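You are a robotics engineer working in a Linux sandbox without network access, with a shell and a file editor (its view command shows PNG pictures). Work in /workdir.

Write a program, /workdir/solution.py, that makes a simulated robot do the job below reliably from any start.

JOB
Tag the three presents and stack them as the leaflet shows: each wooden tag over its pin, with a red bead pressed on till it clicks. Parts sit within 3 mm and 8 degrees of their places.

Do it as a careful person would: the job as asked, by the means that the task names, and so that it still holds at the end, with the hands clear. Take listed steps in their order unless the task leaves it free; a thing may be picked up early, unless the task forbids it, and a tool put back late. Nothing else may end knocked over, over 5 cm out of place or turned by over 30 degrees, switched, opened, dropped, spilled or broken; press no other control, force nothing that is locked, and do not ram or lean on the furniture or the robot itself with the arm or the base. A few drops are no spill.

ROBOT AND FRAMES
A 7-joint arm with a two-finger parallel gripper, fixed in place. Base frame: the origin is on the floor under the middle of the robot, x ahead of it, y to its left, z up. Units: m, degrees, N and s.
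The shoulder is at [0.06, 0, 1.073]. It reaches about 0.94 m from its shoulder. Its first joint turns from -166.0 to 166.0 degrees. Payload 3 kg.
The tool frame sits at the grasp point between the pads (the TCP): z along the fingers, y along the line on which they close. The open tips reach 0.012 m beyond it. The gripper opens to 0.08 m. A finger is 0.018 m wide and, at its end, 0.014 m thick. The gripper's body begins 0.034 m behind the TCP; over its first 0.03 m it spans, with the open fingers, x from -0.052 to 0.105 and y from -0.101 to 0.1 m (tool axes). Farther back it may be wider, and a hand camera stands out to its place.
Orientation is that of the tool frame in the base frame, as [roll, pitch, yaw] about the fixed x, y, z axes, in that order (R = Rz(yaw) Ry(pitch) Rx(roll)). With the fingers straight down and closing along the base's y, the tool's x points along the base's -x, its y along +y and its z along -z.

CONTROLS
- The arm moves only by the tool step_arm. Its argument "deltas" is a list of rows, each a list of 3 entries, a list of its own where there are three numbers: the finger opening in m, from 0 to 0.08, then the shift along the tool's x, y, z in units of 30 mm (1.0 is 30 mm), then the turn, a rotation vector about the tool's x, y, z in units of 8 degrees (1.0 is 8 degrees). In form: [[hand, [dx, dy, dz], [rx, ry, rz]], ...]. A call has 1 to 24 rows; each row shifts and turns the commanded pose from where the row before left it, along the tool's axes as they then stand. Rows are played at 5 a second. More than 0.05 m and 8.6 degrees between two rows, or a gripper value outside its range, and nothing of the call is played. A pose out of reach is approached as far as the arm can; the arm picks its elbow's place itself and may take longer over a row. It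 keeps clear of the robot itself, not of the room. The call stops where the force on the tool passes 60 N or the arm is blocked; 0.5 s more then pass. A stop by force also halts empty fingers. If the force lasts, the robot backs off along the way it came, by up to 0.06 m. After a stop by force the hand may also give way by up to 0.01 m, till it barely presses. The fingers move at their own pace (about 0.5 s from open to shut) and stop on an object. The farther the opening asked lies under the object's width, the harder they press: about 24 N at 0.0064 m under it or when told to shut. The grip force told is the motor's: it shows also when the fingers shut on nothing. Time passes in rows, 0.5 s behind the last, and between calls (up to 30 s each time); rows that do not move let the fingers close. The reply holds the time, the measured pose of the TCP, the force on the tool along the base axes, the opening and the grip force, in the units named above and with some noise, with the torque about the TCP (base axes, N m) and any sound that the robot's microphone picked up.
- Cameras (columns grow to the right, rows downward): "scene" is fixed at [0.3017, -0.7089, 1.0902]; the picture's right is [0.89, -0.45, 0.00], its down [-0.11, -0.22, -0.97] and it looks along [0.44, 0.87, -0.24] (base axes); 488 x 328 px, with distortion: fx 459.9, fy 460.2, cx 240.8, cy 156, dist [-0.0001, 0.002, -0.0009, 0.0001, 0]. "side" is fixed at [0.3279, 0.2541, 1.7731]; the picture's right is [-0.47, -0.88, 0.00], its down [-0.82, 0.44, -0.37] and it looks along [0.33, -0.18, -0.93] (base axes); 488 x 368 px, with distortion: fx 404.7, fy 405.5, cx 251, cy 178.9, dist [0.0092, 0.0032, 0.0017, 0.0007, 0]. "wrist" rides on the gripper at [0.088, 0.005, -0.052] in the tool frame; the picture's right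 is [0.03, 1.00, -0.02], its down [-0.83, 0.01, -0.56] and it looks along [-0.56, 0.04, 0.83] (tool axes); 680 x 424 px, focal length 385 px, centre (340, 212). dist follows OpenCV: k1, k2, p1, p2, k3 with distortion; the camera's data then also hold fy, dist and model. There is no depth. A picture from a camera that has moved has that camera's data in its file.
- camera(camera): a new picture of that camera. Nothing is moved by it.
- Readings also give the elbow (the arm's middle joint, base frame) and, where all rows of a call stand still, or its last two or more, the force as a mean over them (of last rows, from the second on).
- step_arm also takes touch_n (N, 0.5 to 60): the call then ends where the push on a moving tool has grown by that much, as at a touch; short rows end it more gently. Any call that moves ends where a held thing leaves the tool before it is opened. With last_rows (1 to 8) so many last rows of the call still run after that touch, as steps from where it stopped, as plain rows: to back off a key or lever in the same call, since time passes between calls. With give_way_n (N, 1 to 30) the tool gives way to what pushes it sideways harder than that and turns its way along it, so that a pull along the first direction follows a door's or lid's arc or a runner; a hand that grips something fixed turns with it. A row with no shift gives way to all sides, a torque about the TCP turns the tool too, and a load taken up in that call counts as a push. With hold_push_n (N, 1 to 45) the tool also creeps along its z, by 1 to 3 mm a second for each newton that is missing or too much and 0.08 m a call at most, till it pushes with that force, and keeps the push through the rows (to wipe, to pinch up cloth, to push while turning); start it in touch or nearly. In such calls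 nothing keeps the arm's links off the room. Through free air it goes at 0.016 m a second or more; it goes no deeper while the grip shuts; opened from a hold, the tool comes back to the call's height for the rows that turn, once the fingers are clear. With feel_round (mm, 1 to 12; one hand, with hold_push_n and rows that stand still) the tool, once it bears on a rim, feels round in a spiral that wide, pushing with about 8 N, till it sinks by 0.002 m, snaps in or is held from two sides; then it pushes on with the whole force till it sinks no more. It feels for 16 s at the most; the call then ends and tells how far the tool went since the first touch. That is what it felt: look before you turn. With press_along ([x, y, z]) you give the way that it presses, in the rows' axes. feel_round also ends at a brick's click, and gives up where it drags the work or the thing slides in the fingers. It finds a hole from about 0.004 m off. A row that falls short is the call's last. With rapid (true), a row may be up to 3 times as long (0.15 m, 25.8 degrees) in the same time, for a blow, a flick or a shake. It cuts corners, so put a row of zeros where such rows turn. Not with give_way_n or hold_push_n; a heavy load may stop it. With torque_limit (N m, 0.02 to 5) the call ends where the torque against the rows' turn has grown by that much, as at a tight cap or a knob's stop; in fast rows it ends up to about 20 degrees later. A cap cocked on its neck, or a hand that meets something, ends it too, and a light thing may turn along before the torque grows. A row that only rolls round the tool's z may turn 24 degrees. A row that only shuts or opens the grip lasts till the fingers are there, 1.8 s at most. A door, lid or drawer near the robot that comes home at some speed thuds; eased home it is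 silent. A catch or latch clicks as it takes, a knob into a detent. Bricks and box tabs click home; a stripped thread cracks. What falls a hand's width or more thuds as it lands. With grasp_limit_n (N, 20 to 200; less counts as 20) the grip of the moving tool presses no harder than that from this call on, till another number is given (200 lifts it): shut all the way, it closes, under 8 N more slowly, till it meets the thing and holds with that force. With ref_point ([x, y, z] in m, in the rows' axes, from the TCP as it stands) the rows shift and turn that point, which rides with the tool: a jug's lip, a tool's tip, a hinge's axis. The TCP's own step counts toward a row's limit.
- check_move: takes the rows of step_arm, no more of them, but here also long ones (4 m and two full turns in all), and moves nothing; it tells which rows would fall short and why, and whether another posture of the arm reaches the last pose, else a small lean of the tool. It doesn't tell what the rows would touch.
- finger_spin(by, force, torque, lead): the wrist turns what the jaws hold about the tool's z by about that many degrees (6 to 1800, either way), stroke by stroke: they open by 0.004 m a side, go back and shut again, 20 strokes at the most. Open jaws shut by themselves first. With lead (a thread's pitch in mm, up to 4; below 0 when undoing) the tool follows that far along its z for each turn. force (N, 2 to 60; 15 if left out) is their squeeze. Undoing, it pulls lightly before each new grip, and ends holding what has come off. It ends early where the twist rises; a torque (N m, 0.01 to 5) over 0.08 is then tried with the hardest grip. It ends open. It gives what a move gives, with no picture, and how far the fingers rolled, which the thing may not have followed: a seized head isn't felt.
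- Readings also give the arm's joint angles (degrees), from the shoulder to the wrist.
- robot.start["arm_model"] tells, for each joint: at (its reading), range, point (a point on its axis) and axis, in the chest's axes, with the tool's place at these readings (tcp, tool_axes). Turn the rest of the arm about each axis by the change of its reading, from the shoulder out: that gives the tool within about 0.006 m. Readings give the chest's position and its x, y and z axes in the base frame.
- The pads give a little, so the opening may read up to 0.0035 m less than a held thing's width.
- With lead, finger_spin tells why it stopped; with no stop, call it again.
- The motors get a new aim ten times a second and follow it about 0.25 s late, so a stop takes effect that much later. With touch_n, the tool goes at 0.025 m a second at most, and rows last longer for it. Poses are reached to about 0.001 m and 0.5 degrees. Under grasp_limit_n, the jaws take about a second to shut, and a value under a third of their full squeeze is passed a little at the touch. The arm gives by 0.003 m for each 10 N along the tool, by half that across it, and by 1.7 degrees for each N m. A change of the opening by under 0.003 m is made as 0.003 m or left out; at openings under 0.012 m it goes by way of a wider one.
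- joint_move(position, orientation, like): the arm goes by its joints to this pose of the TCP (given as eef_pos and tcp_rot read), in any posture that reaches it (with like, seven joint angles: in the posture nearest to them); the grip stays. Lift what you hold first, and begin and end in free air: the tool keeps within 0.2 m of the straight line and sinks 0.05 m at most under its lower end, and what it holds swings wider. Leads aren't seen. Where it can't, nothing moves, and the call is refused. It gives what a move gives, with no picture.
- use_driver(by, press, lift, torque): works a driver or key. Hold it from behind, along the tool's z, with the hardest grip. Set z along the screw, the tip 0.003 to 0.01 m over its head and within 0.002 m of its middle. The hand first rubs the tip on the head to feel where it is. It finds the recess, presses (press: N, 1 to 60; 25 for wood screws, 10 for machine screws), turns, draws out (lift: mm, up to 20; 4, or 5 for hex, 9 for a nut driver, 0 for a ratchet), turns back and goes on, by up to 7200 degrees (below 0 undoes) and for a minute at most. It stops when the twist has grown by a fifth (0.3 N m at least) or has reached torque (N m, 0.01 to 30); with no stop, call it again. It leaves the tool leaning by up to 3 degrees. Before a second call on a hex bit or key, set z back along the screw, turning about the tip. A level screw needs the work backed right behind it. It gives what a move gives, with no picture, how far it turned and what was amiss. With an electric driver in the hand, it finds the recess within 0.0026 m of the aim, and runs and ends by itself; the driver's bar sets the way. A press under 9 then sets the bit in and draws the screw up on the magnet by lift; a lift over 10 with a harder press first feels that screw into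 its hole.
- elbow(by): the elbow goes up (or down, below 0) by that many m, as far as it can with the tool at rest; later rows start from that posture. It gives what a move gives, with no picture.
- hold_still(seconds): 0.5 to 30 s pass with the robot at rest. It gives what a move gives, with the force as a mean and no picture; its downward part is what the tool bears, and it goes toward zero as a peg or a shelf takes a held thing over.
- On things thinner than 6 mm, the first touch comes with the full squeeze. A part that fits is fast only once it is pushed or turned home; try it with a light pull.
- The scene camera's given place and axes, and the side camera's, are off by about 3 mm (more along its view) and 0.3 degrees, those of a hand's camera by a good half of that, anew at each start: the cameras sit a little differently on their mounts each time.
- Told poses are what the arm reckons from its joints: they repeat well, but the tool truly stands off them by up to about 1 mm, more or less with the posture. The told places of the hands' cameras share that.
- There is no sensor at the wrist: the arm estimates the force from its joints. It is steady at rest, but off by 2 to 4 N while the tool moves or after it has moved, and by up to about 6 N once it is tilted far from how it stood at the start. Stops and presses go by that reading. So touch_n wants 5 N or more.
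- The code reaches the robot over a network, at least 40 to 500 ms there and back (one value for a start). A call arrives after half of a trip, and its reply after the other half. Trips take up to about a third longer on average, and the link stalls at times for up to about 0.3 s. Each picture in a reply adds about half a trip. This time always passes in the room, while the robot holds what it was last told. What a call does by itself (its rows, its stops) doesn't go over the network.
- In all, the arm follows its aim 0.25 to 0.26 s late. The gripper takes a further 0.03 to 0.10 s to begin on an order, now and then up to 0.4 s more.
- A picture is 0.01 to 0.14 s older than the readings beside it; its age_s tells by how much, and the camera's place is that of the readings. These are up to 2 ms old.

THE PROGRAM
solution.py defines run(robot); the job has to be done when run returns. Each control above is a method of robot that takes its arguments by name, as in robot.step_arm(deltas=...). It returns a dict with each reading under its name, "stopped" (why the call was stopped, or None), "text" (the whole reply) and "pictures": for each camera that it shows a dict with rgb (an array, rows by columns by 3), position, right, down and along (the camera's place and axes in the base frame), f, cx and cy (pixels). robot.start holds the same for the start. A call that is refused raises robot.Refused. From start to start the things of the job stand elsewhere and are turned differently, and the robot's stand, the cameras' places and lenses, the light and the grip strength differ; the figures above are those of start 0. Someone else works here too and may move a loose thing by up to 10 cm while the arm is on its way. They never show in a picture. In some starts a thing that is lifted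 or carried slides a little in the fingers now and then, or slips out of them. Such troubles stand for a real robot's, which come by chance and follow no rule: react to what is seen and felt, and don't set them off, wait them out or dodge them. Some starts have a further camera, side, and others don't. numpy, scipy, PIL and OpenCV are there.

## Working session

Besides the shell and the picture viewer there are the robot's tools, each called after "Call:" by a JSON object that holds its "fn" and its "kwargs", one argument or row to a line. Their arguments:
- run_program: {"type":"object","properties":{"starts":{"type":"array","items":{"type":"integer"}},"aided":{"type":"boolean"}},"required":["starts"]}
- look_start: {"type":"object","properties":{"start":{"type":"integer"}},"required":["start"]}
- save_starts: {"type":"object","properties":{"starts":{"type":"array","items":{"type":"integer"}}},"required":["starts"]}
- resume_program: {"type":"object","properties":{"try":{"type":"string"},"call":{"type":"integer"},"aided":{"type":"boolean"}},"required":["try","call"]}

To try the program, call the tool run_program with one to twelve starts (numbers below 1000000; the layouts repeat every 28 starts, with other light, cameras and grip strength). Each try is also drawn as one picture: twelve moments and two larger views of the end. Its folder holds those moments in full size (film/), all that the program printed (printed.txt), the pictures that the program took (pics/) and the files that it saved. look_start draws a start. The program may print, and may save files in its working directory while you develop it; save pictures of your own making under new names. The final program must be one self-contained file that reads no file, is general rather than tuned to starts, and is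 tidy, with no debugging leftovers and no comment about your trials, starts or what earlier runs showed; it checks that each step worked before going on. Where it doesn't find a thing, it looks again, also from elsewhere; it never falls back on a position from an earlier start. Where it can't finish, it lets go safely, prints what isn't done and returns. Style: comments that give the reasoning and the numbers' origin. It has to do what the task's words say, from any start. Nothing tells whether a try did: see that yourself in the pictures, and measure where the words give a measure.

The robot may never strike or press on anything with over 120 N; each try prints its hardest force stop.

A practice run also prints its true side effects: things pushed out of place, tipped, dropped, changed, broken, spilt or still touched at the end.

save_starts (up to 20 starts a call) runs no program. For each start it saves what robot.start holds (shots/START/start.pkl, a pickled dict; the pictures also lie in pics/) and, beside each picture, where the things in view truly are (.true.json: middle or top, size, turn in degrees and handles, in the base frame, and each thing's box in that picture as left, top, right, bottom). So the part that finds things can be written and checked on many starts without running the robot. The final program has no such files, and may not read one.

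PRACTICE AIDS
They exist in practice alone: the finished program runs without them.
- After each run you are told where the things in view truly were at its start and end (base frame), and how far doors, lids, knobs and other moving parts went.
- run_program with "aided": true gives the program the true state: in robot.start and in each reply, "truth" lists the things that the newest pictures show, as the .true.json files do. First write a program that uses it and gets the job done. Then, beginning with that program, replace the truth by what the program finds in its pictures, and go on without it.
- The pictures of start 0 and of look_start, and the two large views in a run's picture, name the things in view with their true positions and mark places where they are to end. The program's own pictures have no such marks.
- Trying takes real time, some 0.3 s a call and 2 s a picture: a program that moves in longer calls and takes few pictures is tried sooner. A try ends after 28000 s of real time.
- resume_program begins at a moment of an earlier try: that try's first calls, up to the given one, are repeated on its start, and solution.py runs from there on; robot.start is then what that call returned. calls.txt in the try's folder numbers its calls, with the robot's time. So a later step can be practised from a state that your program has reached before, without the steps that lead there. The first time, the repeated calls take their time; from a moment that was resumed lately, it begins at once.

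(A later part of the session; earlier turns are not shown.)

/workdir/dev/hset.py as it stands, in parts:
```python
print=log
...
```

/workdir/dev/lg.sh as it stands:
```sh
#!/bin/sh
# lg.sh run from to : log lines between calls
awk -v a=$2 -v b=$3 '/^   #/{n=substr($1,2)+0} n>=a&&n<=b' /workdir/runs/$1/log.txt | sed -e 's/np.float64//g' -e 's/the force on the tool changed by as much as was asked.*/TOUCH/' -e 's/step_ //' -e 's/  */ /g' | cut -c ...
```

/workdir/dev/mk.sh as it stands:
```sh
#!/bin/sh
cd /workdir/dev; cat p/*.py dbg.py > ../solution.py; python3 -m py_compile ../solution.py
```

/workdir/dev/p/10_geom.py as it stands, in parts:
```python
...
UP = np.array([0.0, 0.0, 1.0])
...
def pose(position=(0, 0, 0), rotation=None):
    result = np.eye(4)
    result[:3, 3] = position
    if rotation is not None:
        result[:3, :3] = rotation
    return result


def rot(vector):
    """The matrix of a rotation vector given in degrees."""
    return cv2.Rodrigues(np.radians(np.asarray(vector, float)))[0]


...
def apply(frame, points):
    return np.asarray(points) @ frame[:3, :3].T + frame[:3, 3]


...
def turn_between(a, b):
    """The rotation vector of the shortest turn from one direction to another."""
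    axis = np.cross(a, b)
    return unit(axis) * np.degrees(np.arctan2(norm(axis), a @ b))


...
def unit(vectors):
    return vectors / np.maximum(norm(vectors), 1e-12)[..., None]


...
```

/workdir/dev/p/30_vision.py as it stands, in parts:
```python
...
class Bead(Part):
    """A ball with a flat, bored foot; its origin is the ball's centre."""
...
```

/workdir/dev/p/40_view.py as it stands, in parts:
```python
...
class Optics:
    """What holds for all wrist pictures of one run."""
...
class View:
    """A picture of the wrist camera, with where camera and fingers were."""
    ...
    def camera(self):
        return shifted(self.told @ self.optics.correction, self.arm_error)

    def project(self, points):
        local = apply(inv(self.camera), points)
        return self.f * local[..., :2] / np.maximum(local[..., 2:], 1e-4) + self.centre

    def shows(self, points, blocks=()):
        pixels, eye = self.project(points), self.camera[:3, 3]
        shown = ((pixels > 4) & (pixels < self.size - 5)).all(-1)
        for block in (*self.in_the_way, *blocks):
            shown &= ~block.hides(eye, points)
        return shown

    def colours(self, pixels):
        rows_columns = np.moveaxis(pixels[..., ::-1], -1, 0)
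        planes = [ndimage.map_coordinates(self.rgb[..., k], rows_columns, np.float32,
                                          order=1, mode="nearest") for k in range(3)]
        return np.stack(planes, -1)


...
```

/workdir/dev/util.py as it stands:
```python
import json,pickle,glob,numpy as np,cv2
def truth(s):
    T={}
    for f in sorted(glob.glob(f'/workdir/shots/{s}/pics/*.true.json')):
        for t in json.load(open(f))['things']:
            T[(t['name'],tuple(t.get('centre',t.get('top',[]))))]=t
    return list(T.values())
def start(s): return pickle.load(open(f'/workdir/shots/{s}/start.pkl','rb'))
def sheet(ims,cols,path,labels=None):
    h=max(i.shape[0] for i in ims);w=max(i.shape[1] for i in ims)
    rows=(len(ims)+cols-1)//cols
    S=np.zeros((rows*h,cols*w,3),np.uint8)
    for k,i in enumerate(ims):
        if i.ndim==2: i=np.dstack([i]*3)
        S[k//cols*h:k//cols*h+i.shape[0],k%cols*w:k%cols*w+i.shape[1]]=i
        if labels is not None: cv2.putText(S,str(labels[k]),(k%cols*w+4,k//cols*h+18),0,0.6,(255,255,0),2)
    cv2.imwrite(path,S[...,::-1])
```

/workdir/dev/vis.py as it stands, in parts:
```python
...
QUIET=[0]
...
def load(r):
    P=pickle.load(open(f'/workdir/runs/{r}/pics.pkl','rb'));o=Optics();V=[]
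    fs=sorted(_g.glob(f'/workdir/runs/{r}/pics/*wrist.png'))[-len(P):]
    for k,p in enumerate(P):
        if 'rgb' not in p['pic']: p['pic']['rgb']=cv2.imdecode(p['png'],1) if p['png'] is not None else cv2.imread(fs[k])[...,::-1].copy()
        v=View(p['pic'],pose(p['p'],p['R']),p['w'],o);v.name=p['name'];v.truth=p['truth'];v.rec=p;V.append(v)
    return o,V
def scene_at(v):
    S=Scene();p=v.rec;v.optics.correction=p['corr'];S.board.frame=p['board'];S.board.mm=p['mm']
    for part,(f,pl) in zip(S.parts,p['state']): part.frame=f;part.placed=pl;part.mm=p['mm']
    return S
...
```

```bash
cd /workdir/dev && cat p/40_view.py; cat dbg.py drop.py hset.py; cat bore0.py
```

```text
# ---------------------------------------------------------------- pictures

GAMMA = 2.2


class Optics:
    """What holds for all wrist pictures of one run."""

    def __init__(self):
        self.correction = np.eye(4)     # from the camera's told pose to its true one


class View:
    """A picture of the wrist camera, with where camera and fingers were."""

    def __init__(self, picture, tool, opening, optics):
        self.rgb = np.asarray(picture["rgb"])
        axes = np.c_[picture["right"], picture["down"], picture["along"]]
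        self.told = pose(picture["position"], Rotation.from_matrix(axes).as_matrix())
        self.f = float(picture["f"])
        self.centre = np.array([picture["cx"], picture["cy"]]) - 0.5    # as a pixel index
        self.size = np.array(self.rgb.shape[1::-1])
        self.tool, self.optics = tool, optics
        self.arm_error = np.zeros(3)
        self.in_the_way = finger_blocks(tool, opening, grow=3)

    @property
    def camera(self):
        return shifted(self.told @ self.optics.correction, self.arm_error)

    def project(self, points):
        local = apply(inv(self.camera), points)
        return self.f * local[..., :2] / np.maximum(local[..., 2:], 1e-4) + self.centre

    def shows(self, points, blocks=()):
        pixels, eye = self.project(points), self.camera[:3, 3]
        shown = ((pixels > 4) & (pixels < self.size - 5)).all(-1)
        for block in (*self.in_the_way, *blocks):
            shown &= ~block.hides(eye, points)
        return shown

    def colours(self, pixels):
        rows_columns = np.moveaxis(pixels[..., ::-1], -1, 0)
        planes = [ndimage.map_coordinates(self.rgb[..., k], rows_columns, np.float32,
                                          order=1, mode="nearest") for k in range(3)]
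        return np.stack(planes, -1)


def match_edges(view, part, frame, reach, blocks):
    """Look for each of the part's edges within `reach` pixels across it.

    Gives, for all edges in sight: where they are in space, how many pixels they move
    for each m of shift, how far off they were found, if they were, and which of the
    part's axes they run along.
    """
    camera = view.camera
    points, tangents, across, signed = part.edges(apply(inv(frame), camera[:3, 3]) / part.mm)
    points = apply(frame, points * part.mm)
    shown = view.shows(points, blocks)
    points, signed, axis = points[shown], signed[shown], np.abs(tangents[shown]).argmax(1)
    tangents, across = tangents[shown] @ frame[:3, :3].T, across[shown] @ frame[:3, :3].T
    pixels = view.project(points)
    along = unit(view.project(points + tangents * 1e-4) - pixels)
    normal = along[:, ::-1] * (1, -1)
    normal *= np.sign((normal * (view.project(points + across * 1e-4) - pixels)).sum(1))[:, None]

    steps = np.arange(-reach - 2.0, reach + 2.01, 0.5)
    line = pixels[:, None] + normal[:, None] * steps[:, None]
    profile = sum(view.colours(line + along[:, None] * k) for k in (-1, 0, 1)) / 3
    # Blur mixes light, not grey values: with the gamma left in, edges shift to their dark side.
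    grey = profile.max(1).mean(1)[:, None] + 3
    light = (profile / grey[..., None]) ** GAMMA * grey[..., None] / GAMMA
    slope = 2 * ndimage.gaussian_filter1d(light, 1.4, axis=1, order=1, mode="nearest")
    strength = np.where(signed[:, None], -slope @ part.channel, norm(slope) / np.sqrt(3))
    strength *= part.likeness(profile)
    before, middle, after = strength[:, :-2], strength[:, 1:-1], strength[:, 2:]
    # The threshold lies over the grain and over the soft shadows of the hand.
    floor = 1.0 + 0.01 * grey
    peaks = np.where((middle >= before) & (middle > after) & (middle > floor), middle, 0)
    merit = np.sqrt(peaks) * np.exp(-0.5 * (steps[1:-1] / reach) ** 2)
    best = np.arange(len(points)), merit.argmax(1)
    bend = np.minimum(before[best] - 2 * middle[best] + after[best], -1e-6)
    offset = steps[1:-1][best[1]] + 0.25 * (before[best] - after[best]) / bend
    found = merit[best] > 0

    local = apply(inv(camera), points)
    pull = np.c_[normal, -(normal * local[:, :2]).sum(1) / local[:, 2]] * view.f / local[:, 2:]
    telling = found | (grey[:, 0] > 25)         # in black shadow, a missing edge says nothing
    return [each[telling] for each in
            (points, pull @ camera[:3, :3].T, np.where(found, offset, 0), found, axis)]


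class Fit:
    """A fitted pose, from `seen` edge samples along each axis of which `matched` match."""

    def __init__(self, frame, matched, seen):
        self.frame, self.count = frame, seen.sum()
        self.evidence = 3 * matched.sum() - 2 * seen.sum()      # a miss counts as two matches
        # A box that has slid along itself still matches its long edges: the worst axis counts.
        self.score = min((matched / np.maximum(seen, 1))[seen >= min(12, seen.max())])


def fit_part(views, part, frame, slack, reaches=(8, 5, 3, 2, 2), blocks=(), calibrate=False):
    """Fit a part's pose to its edges in the views, by robust Gauss-Newton steps.

    `slack` tells how far the pose may differ from `frame` (three shifts in mm and
    three turns in degrees, base axes). With `calibrate`, the camera's mounting and
    the part's size are fitted too, and each view may be off by the arm's own error.
    """
    optics, prior = views[0].optics, frame
    spread = np.r_[np.array(slack[:3]) * MM, slack[3:]]
    if calibrate:
        # The robot's data: mounting off by 2 mm (more along the view) and 0.2 degrees;
        # tool poses off by up to 1 mm, though much alike nearby. Sizes differ by some percent.
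        spread = np.r_[spread, 0.05, np.array([2, 2, 3]) * MM, [0.2] * 3,
                       [0.15 * MM] * 3 * len(views)]
    for reach in reaches:
        normal, gradient = np.diag(spread ** -2.0), np.zeros(len(spread))
        gradient[:6] = np.r_[prior[:3, 3] - frame[:3, 3], rot_vector(prior @ inv(frame))]
        if calibrate:
            gradient[7:] = -np.r_[optics.correction[:3, 3], rot_vector(optics.correction),
                                  np.ravel([view.arm_error for view in views])]
        gradient /= spread ** 2
        matched, seen = np.zeros(3), np.zeros(3)
        for k, view in enumerate(views):
            points, pull, offset, found, axis = match_edges(view, part, frame, reach, blocks)
            arm = points - frame[:3, 3]
            rows = np.zeros((len(points), len(spread)))
            rows[:, :6] = np.c_[pull, np.radians(np.cross(arm, pull))]
            if calibrate:
                axes, eye = view.camera[:3, :3], view.camera[:3, 3]
                rows[:, 6:13] = np.c_[(pull * arm).sum(1), -pull @ axes,
                                      -np.radians(np.cross(points - eye, pull)) @ axes]
                rows[:, 13 + 3 * k:16 + 3 * k] = -pull
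            weight = found / (1 + (offset / (0.3 * reach + 0.3)) ** 2) ** 2
            normal += rows.T @ (rows * weight[:, None])
            gradient += rows.T @ (offset * weight)
            close = np.abs(offset) < 1.1 + 0.4 * MM * norm(pull)    # grain, and the model's error
            matched += np.bincount(axis, found & close, 3)
            seen += np.bincount(axis, minlength=3)
        step = np.linalg.solve(normal, gradient)
        frame = pose(frame[:3, 3] + step[:3], rot(step[3:6]) @ frame[:3, :3])
        if calibrate:
            part.mm *= 1 + step[6]
            optics.correction = optics.correction @ pose(step[7:10], rot(step[10:13]))
            for view, shift in zip(views, step[13:].reshape(-1, 3)):
                view.arm_error = view.arm_error + shift
    return Fit(frame, matched, seen)


def pattern_colours(view, part, frame, blocks):
    """The colours on the two sides of the part's signed edges; None if those are hidden."""
    marks, _, across, signed = part.edges(apply(inv(frame), view.camera[:3, 3]) / part.mm)
    patches = [apply(frame, (marks + across * offset)[signed | part.PLAIN] * part.mm)
               for offset in part.patches]
    sides = [view.colours(view.project(points))[view.shows(points, blocks)] for points in patches]
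    return [np.median(side, 0) for side in sides] if min(map(len, sides)) >= 8 else None


def edge_field(picture, channel, blur):
    """Which way a colour mix falls at each pixel, as x + iy; of length near 1 at any clear
    edge, so that shadows and exposure don't count."""
    mix = picture @ channel / (ndimage.gaussian_filter(picture.mean(2), 2 * blur) + 15)
    slope = blur * (ndimage.gaussian_filter(mix, blur, order=(0, 1))
                    + 1j * ndimage.gaussian_filter(mix, blur, order=(1, 0)))
    return -slope / (np.abs(slope) + 0.03)


def poses_near(view, part, frame):
    """The poses within about 15 mm and 25 degrees of `frame` that best suit the picture.

    Matching each edge to its nearest goes wrong on a fretted outline from 2 mm off. So poses
    are drawn at random round the best so far, ever closer, in an ever sharper picture.
    """
    points, tangents, across, signed = part.edges(apply(inv(frame), view.camera[:3, 3]) / part.mm)
    chosen = np.flatnonzero(view.shows(apply(frame, points * part.mm)))
    if len(chosen) < 10:
        return []
    chosen = chosen[::len(chosen) // 120 + 1]
    signed = signed[chosen] | part.PLAIN
    marks = apply(frame, np.array([points, points + tangents, points + across])[:, chosen] * part.mm)
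    here, ahead, beyond = view.project(marks) @ (1, 1j)
    quarter_turn = 1j * np.sign(((beyond - here) * np.conj(ahead - here)).imag)
    centre = marks[0].mean(0)
    pixel = norm(centre - view.camera[:3, 3]) / view.f
    random, best = np.random.default_rng(0), np.zeros((1, 6))
    for stage, blur in enumerate(np.array([3, 2, 1.5, 1.2, 1, 0.7, 0.5]) * MM):
        spread = np.minimum(part.SLACK, np.repeat((7, 12), 3)) * np.repeat((MM, 1), 3) * 0.6 ** stage
        changes = np.vstack([best, random.choice(best, 2000) + random.normal(0, spread, (2000, 6))])
        turns = Rotation.from_rotvec(-changes[:, 3:], degrees=True).as_matrix()
        here, ahead = view.project((marks[:2, None] - centre) @ turns + centre + changes[:, None, :3])
        column, row = np.moveaxis(np.clip(np.rint(here), 0, view.size - 1).astype(int), -1, 0)
        agreement = (edge_field(view.rgb, part.channel, max(0.8, blur / pixel))[row, column]
                     * np.conj(unit(ahead - here) @ (1, 1j) * quarter_turn)).real
        score = np.where(signed, agreement, np.abs(agreement)).mean(1)
        best = changes[np.argsort(-score)[:30]]
    return [pose(centre + change[:3], rot(change[3:])) @ pose(-centre) @ frame for change in best[:3]]


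def search_part(views, part, ground, reach, blocks=(), rest=(0, 0, 0)):
    """The likeliest poses of a part that lies on a plane, within `reach` (x, y) of its origin.

    The pictures are redrawn as seen from above and correlated with the part's edges.
    Several views agree only on what does lie in the plane, not on the leaflet's drawings.
    """
    lying = pose(rotation=rot(rest))
    lying[2, 3] = -apply(lying, [part.low, part.high])[:, 2].min() * part.mm
    marks, _, across, signed = part.edges(lying[2, :3] * 1e4)
    marks, signed = apply(lying, marks * part.mm), signed | part.PLAIN
    across = unit(across @ lying[:2, :3].T) @ (1, 1j)
    height, marks = np.median(marks[:, 2]), marks[:, :2] @ (1, 1j) / part.STEP
    sizes = [fft.next_fast_len(int(2 * (r / part.STEP + np.abs(marks).max())) + 2) for r in reach]
    x, y = np.meshgrid(*((np.arange(size) - size // 2) * part.STEP for size in sizes))
    points = apply(ground, np.stack([x, y, np.full_like(x, height)], -1))
    field, cover = 0, 0
    for view in views:
        valid = cv2.resize(view.shows(points[::4, ::4], blocks).astype(np.uint8), sizes)
        field += valid * edge_field(view.colours(view.project(points)), part.channel, 1)
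        cover += valid
    field = (field / np.maximum(cover, 1)).astype(np.complex64)
    # Squared, a direction loses its sign. Unsigned edges help out where signed ones are few.
    kinds = [(signed, 1)] + [(~signed, 2)] * int(signed.mean() < 0.45)
    spectra = [fft.fft2(field ** power) for _, power in kinds]
    best, best_yaw = np.zeros(x.shape, np.float32), np.zeros(x.shape)
    for yaw in part.YAWS:
        turn, product = np.exp(1j * np.radians(yaw)), 0
        for (chosen, power), spectrum in zip(kinds, spectra):
            cells = np.round(marks[chosen] * turn)
            pattern = np.zeros(x.shape, np.complex64)
            np.add.at(pattern, (cells.imag.astype(int), cells.real.astype(int)),
                      (across[chosen] * turn) ** power)
            product += spectrum * np.conj(fft.fft2(pattern))
        score = fft.ifft2(product).real / len(marks)
        best_yaw[score > best] = yaw
        best = np.maximum(best, score)
    best *= (np.abs(x) <= reach[0]) & (np.abs(y) <= reach[1])
    peaks = np.argwhere((best == ndimage.maximum_filter(best, 7)) & (best > 0.05))
    peaks = sorted(map(tuple, peaks), key=lambda cell: -best[cell])[:part.CANDIDATES]
    return [ground @ level_pose((x[cell], y[cell], 0), best_yaw[cell]) @ lying for cell in peaks]




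import pickle,traceback,time
np.set_printoptions(suppress=True,precision=2,linewidth=200)
PICS=[]
LOG=open('log.txt','w',buffering=1)
def log(*a): LOG.write(" ".join(map(str,a))+"\n")
def show(F): return f'{np.round(F[:3,3]*1e3,1)} yaw {yaw_of(F):.1f} tilt {tilt_of(F):.1f}'
def trace(*a): log(*[show(x) if isinstance(x,np.ndarray) and x.shape==(4,4) else round(float(x),3) if isinstance(x,float) else x for x in a])
def desc(p,g): return 'None' if g is None else f"{g.cost:.1f}{g.kind[0]} y{g.held[1,3]/p.mm:.0f} sh{norm((g.pose-g.held)[:3,3])*1e3:.0f} L{np.int32(np.round(lean_of(g.pose)[:2]))} tw{twist_of(p.frame@g.pose):.0f}"
class Spy:
    def __init__(s,r): s.r=r;s.start=r.start;s.Refused=r.Refused;s.n=0;s.last=r.start
    def __getattr__(s,name):
        def call(**k):
            o=getattr(s.r,name)(**k);s.n+=1
            if name=='camera':
                PICS.append(dict(name=str(s.n),pic={a:b for a,b in o['pictures'][k['camera']].items() if a!='rgb'},png=cv2.imencode('.png',np.asarray(o['pictures'][k['camera']]['rgb']))[1] if KEEP else None,p=np.array(s.last['eef_pos']),R=Rotation.from_euler('xyz',s.last['tcp_rot'],degrees=True).as_matrix(),w=s.last['gripper_width'],truth=o.get('truth'),
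                   state=[(p.frame,p.placed) for p in JOB[0].scene.parts],mm=JOB[0].scene.brown.mm,corr=JOB[0].arm.optics.correction,board=JOB[0].scene.board.frame))
                log(f'   #{s.n} pic {len(PICS)-1}')
                for t in o.get('truth') or []:
                    key=(t['name'],tuple(t.get('centre',())),t.get('yaw'),t.get('tilt'))
                    if key not in SEEN and any(w in t['name'] for w in ('present',' tag','bead')): SEEN.add(key);log('      TRUTH',*key)
            elif 'eef_pos' in o:
                s.last=o;ex={a:b for a,b in o.items() if a not in ('stopped','text','t','eef_pos','tcp_rot','force','moment','gripper_width','grasp_force','joint angles','elbow','chest position','chest axes','truth','pictures','mean force') and 'joints allow' not in a}
                log(f"   #{s.n} {o['t']} {name[:5]} n={len(k.get('deltas',[]))}",{a:b for a,b in k.items() if a!='deltas'} or '',np.array(o['eef_pos'])*1e3,'F',o.get('mean force',o['force']),'w',round(o['gripper_width']*1e3,1),'q',[round(x) for x in o['joint angles']],(o['stopped'] or '')[:110],ex or '')
            return o
        return call
KEEP=False;SEEN=set();JOB=[];_run=run;_init=Job.__init__
def _i(s,r): JOB.append(s);_init(s,r)
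Job.__init__=_i
def run(robot):
    r=Spy(robot)
    try: _run(r)
    except Exception: log(traceback.format_exc());print(traceback.format_exc()[-400:])
    finally: pickle.dump(PICS,open('pics.pkl','wb'));print('t',r.last['t'],'calls',r.n,'pics',len(PICS),'cpu %.0f'%time.process_time())

# practice harness: let go of parts in mid-carry
DROPPED=set();_getattr=Spy.__getattr__;_bring=Job.bring;CARRY=[None]
RNG=None
def _b(s,gap):
    global RNG
    RNG=RNG or np.random.default_rng(int(s.scene.brown.mm*1e9)+SEED)
    i=s.scene.parts.index(s.held)
    if i in WHICH and i not in DROPPED: CARRY[0]=i
    try: return _bring(s,gap)
    finally: CARRY[0]=None
Job.bring=_b
def _g(s,name):
    f=_getattr(s,name)
    def call(**k):
        if name=='step_arm' and CARRY[0] is not None and len(k['deltas'])>=4 and 'touch_n' not in k:
            DROPPED.add(CARRY[0]);CARRY[0]=None;d=k['deltas'];r=int(RNG.uniform(*SHARE)*len(d));w=min(.08,JOB[0].arm.width+.012)
            rows=d[:r]+[[w,*x[1:]] for x in d[r:r+2]]
            log('note DROP',JOB[0].held.name,r,len(d));o=dict(f(deltas=rows));o['stopped']='the held thing left the tool'
            o2=f(deltas=[[w,[0,0,-.7],[0,0,0]]]);o.update({a:b for a,b in o2.items() if a!='stopped'});return o
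        return f(**k)
    return call
Spy.__getattr__=_g

print=log
_persist=Job.persist
LAST=[]
def _p(s,step,tries):
    def guarded():
        try: step()
        except Setback as e:
            LAST.append(str(e))
            if len(LAST)>2 and len(set(LAST[-3:]))==1: log('note STUCK',e);s.recover();return
            raise
    return _persist(s,guarded,tries+10)
Job.persist=_p
from vis import *
import glob
QUIET[0]=1
D=[]
for r in ['023_start212','023_start215','023_start216','023_start217','023_start213']+[d.split('/')[-1] for d in sorted(glob.glob('../runs/020_*')+glob.glob('../runs/019_*'))]:
    try: o,V=load(r)
    except Exception as e: continue
    cnt={}
    for k,v in enumerate(V):
        if v.rec['w']<.03 or v.rec['board'] is None: continue
        S=scene_at(v)
        for t in v.truth or []:
            if t['name']!='red bead': continue
            c=np.array(t['centre']);d=norm(c-v.camera[:3,3]);key=round(t['tilt']/10)
            if d>.215 or cnt.get(key,0)>=(5 if key==0 else 12) or norm(v.project(c)-v.centre)>130: continue
            b=S.beads[0];b.frame=pose(c);S.parts=S.parts[:7];f=S.best_fit(b,v,[b.frame])
            if f and f.count>45 and f.score>.85:
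                cnt[key]=cnt.get(key,0)+1;rec=dict(v.rec);rec['png']=None;D.append((r[2]+r[9:],k,t['tilt'],f.frame,rec))
pickle.dump(D,open('bores.pkl','wb'));print(len(D),np.unique([d[2] for d in D],return_counts=True))
ims=[];lab=[]
for n,k,tilt,F,rec in [d for d in D if d[2]>5][::2]+[d for d in D if d[2]<=5][::6]:
    v=View(rec['pic'],pose(rec['p'],rec['R']),rec['w'],Optics());v.rec=rec;scene_at(v)
    u=v.project(F[:3,3]);r=int(v.f*.011/norm(F[:3,3]-v.camera[:3,3]))
    ims.append(cv2.resize(np.uint8(255*(cv2.getRectSubPix(v.rgb,(2*r,2*r),tuple(u))/255)**.7),(110,110),interpolation=cv2.INTER_CUBIC));lab.append(f'{tilt}')
sheet(ims[:50],10,'../v/a.png',lab[:50])
```

```bash
cd /workdir/dev && ./mk.sh && cat vis.py | head -50 && cat > bore1.py <<'EOF'
from vis import *
QUIET[0]=1
D=pickle.load(open('bores.pkl','rb'))
def find_bore(view, bead, blocks=()):
    ticks = np.linspace(-1, 1, 41)
    sight = unit(view.camera[:3, 3] - bead.frame[:3, 3])
    x, y = np.array([(x, y) for x in ticks for y in ticks if x * x + y * y < 1]).T * 76
    ways = Rotation.from_rotvec(np.c_[x, y, 0 * x], degrees=True).apply(UP) @ rot(turn_between(sight, UP))
    points = bead.frame[:3, 3] + ways * Bead.RADIUS * bead.mm
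    shown = view.shows(points, blocks)
    ways, red = ways[shown], view.colours(view.project(points[shown]))[:, 0] + 5
    best = []
    for way in ways[ways @ sight > 0.42]:
        angle = np.degrees(np.arccos(np.clip(ways @ way, -1, 1)))
        ring = red[(angle > 19) & (angle < 27)]
        if len(ring) > 20:
            best.append((red[angle < 10].mean() / np.percentile(ring, 20), way))
    return min(best, key=lambda e: e[0])
out={}
for n,k,tilt,F,rec in D:
    v=View(rec['pic'],pose(rec['p'],rec['R']),rec['w'],Optics());v.rec=rec;S=scene_at(v)
    b=S.beads[0];b.frame=F
    r,w=find_bore(v,b)
    out.setdefault(round(tilt),[]).append(f'{r:.2f}/{np.degrees(np.arccos(-w[2])):.0f}')
for t in sorted(out): print(t,' '.join(sorted(out[t])[:22]))
EOF
python3 bore1.py
```

```text
import glob as _g,time,os
for _f in sorted(_g.glob('/workdir/dev/p/*.py')): exec(compile(open(_f).read(),_f,'exec'))
from util import *
np.set_printoptions(suppress=True,precision=2,linewidth=200)
def show(F): return f'{np.round(F[:3,3]*1e3,1)} yaw {yaw_of(F):.1f} tilt {tilt_of(F):.1f}'
QUIET=[0]
def trace(*a):
    if not QUIET[0]: print(*[show(x) if isinstance(x,np.ndarray) and x.shape==(4,4) else round(float(x),3) if isinstance(x,float) else x for x in a])
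def load(r):
    P=pickle.load(open(f'/workdir/runs/{r}/pics.pkl','rb'));o=Optics();V=[]
    fs=sorted(_g.glob(f'/workdir/runs/{r}/pics/*wrist.png'))[-len(P):]
    for k,p in enumerate(P):
        if 'rgb' not in p['pic']: p['pic']['rgb']=cv2.imdecode(p['png'],1) if p['png'] is not None else cv2.imread(fs[k])[...,::-1].copy()
        v=View(p['pic'],pose(p['p'],p['R']),p['w'],o);v.name=p['name'];v.truth=p['truth'];v.rec=p;V.append(v)
    return o,V
def scene_at(v):
    S=Scene();p=v.rec;v.optics.correction=p['corr'];S.board.frame=p['board'];S.board.mm=p['mm']
    for part,(f,pl) in zip(S.parts,p['state']): part.frame=f;part.placed=pl;part.mm=p['mm']
    return S
def overlay(v,shape,frame,blocks=(),k=2,im=None):
    if im is None: im=cv2.resize(np.uint8(255*(v.rgb/255)**.7),None,fx=k,fy=k,interpolation=cv2.INTER_CUBIC)
    pts,pull,off,found,_=match_edges(v,shape,frame,2,blocks)
    for u,o,f in zip(v.project(pts),off,found):
        cv2.circle(im,tuple(np.int32(np.round(((u+.5)*k-.5)*16))),14,(0,255,0) if f and abs(o)<.7 else (255,255,0) if f and abs(o)<1.5 else (0,80,255),-1,cv2.LINE_AA,4)
    return im
def true_frame(part,t,s):
    if isinstance(part,Present): return level_pose([*t['centre'][:2],t['centre'][2]+.0165*s],t['yaw'])
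    return level_pose(t['centre'],t['yaw'])@pose(-(part.low+part.high)/2*s*MM)
0 0.68/80 0.69/71 0.72/72 0.72/83 0.77/101 0.77/84 0.78/90 0.79/73 0.79/80 0.80/76 0.80/80 0.80/87 0.81/77 0.81/84 0.82/70 0.82/71 0.82/71 0.82/75 0.82/75 0.82/89 0.83/71 0.83/99
68 0.79/76 0.81/70 0.85/76 0.85/91 0.86/73 0.87/87 0.88/93 0.88/99 0.89/70 0.91/93 0.91/98 0.92/143 0.92/86 0.93/102 0.93/84 0.93/87 0.94/89
77 0.81/102 0.91/90 0.93/71 0.93/88
106 0.40/117 0.89/88
123 0.28/133 0.44/137 0.73/95 0.76/143 0.80/139
146 0.15/148 0.19/150 0.26/147 0.76/161 0.82/83
180 0.18/174 0.20/172 0.21/174 0.21/174 0.21/175 0.27/173 0.27/175 0.28/173 0.28/174 0.33/168 0.36/170 0.37/170
```

```bash
cd /workdir/dev && ls -d ../runs/023_* ; grep -h -A5 "note slide" ../runs/023_*/log.txt | grep -E "note slide|hold_push|touch_n': 5" | cut -c1-170 | head -40; cat lq.sh
```

```text
../runs/023_start212
../runs/023_start213
../runs/023_start214
../runs/023_start215
../runs/023_start216
../runs/023_start217
../runs/023_start218
../runs/023_start219
note slide [20.  0.  0.] [ 0.  0. -0.]
   #181 395.6 step_ n=8 {'touch_n': 5} [707.4 308.1 770.3] F [0.6, -0.1, 0.6] w 0.0 q [24, 53, 2, 83, -2, 44, -54] stopped in row 6: the force on the tool changed by as m
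   #182 397.8 step_ n=6 {'hold_push_n': 5} [726.7 307.6 768.2] F [0.1, -0.3, 3.1] w 0.0 q [24, 57, 2, 76, -2, 47, -54]  
note slide [ -6.95 -39.39   0.  ] [ 0.  0. -0.]
   #188 416.7 step_ n=8 {'touch_n': 5} [726.8 306.2 768.2] F [1.3, 0.4, 0.2] w 0.0 q [21, 57, 5, 76, -6, 47, -73] stopped in row 6: the force on the tool changed by as mu
   #189 419.8 step_ n=11 {'hold_push_n': 5} [721.3 267.7 762.2] F [1.7, 1.6, 4.8] w 0.0 q [18, 54, 5, 84, -6, 43, -75]  
note slide [30.64 25.71  0.  ] [ 0.  0. -0.]
   #195 435.6 step_ n=8 {'touch_n': 5} [725.6 277.7 762.7] F [0.2, -0.5, 1.0] w 0.0 q [24, 55, -2, 80, 2, 45, -38] stopped in row 6: the force on the tool changed by as m
   #196 438.8 step_ n=11 {'hold_push_n': 5} [754.8 303.2 762.7] F [-1.7, 0.1, 5.2] w 0.0 q [24, 63, -1, 66, 2, 52, -37]  
note slide [ -6.95 -39.39   0.  ] [-0. -0.  0.]
   #304 668.1 step_ n=8 {'touch_n': 5} [663.5 388.7 767.7] F [0.2, 0.1, 2.1] w 0.0 q [35, 54, -3, 82, 3, 44, -69] stopped in row 6: the force on the tool changed by as mu
   #305 671.2 step_ n=11 {'hold_push_n': 5} [657.3 349.2 765.9] F [2.1, -0.2, 2.9] w 0.0 q [32, 50, -2, 91, 3, 40, -71]  
note slide [ -3.47 -19.7    0.  ] [-0.  0.  0.]
   #310 690.8 step_ n=8 {'touch_n': 5} [658.1 355.6 767. ] F [0.5, 0.5, 0.4] w 0.0 q [30, 50, 1, 89, -2, 41, -88] stopped in row 5: the force on the tool changed by as mu
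   #311 692.7 step_ n=5 {'hold_push_n': 5} [654.9 335.  759.7] F [0.7, 0.8, 3.2] w 0.0 q [28, 49, 1, 93, -2, 38, -89]  
note slide [-10.   -17.32   0.  ] [-0.  0.  0.]
   #316 708.9 step_ n=8 {'touch_n': 5} [658.4 353.4 760. ] F [1.1, -0.1, 0.7] w 0.0 q [32, 51, -1, 89, 1, 40, -70] stopped in row 7: the force on the tool changed by as m
   #317 710.8 step_ n=5 {'hold_push_n': 5} [647.9 335.8 760. ] F [-0.8, 2.5, 5.2] w 0.0 q [31, 48, -1, 94, 1, 38, -71]  
note slide [-10.    17.32   0.  ] [ 0.  0. -0.]
   #201 390.0 step_ n=8 {'touch_n': 5} [535.5 398.8 765.9] F [-1.2, 0.0, 0.6] w 0.0 q [50, 41, -10, 109, 14, 31, -49] stopped in row 6: the force on the tool changed by a
   #202 391.9 step_ n=6 {'hold_push_n': 5} [525.9 416.3 765.7] F [-0.3, -0.3, 4.9] w 0.0 q [52, 41, -10, 108, 13, 31, -47]  
note slide [-30.64 -25.71   0.  ] [ 0.  0. -0.]
   #211 456.7 step_ n=8 {'touch_n': 5} [643.  403.1 771.4] F [-0.7, -0.3, 0.2] w 0.0 q [33, 52, 2, 85, -2, 43, -84] stopped in row 6: the force on the tool changed by as 
   #212 459.7 step_ n=11 {'hold_push_n': 5} [611.9 377.9 771.4] F [-1.0, 0.0, 4.0] w 0.0 q [33, 46, 2, 97, -2, 37, -84]  
note slide [-18.79  -6.84   0.  ] [ 0.  0. -0.]
   #218 485.1 step_ n=8 {'touch_n': 5} [619.2 376.3 771.2] F [-1.8, -2.1, -0.9] w 0.0 q [35, 46, -1, 96, 1, 38, -66] stopped in row 6: the force on the tool changed by as
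   #219 487.2 step_ n=6 {'hold_push_n': 5} [602.3 370.  771.5] F [1.5, -0.8, 6.6] w 0.0 q [35, 44, -1, 101, 1, 35, -66]  
note slide [15.32 12.86  0.  ] [ 0.  0. -0.]
   #270 490.8 step_ n=8 {'touch_n': 5} [762.8 315.4 766.7] F [1.1, -1.4, 2.6] w 0.0 q [26, 65, -3, 60, 4, 54, -58] stopped in row 6: the force on the tool changed by as m
   #271 492.6 step_ n=6 {'hold_push_n': 5} [778.3 327.9 766.5] F [0.0, -1.5, 4.9] w 0.0 q [26, 72, -3, 47, 3, 60, -57]  
note slide [ 45.   -77.94   0.  ] [ 0. -0.  0.]
   #324 582.9 step_ n=8 {'touch_n': 5} [709.7 303.2 763.9] F [0.4, -1.3, 3.1] w 0.0 q [22, 54, 4, 83, -5, 43, -52] stopped in row 7: the force on the tool changed by as m
   #325 588.1 step_ n=23 {'hold_push_n': 5} [754.5 225.4 763.9] F [0.4, 3.2, 2.1] w 0.0 q [15, 56, 4, 78, -5, 46, -60]  
#!/bin/sh
/workdir/dev/lg.sh $1 $2 $3 ${4:-150} | grep -v -e " rest " | sed -e 's/q \[[^]]*\] *//' -e 's/\[\[.*//' -e "s/{'touch_n': \([0-9]*\)}/T\1/"
```

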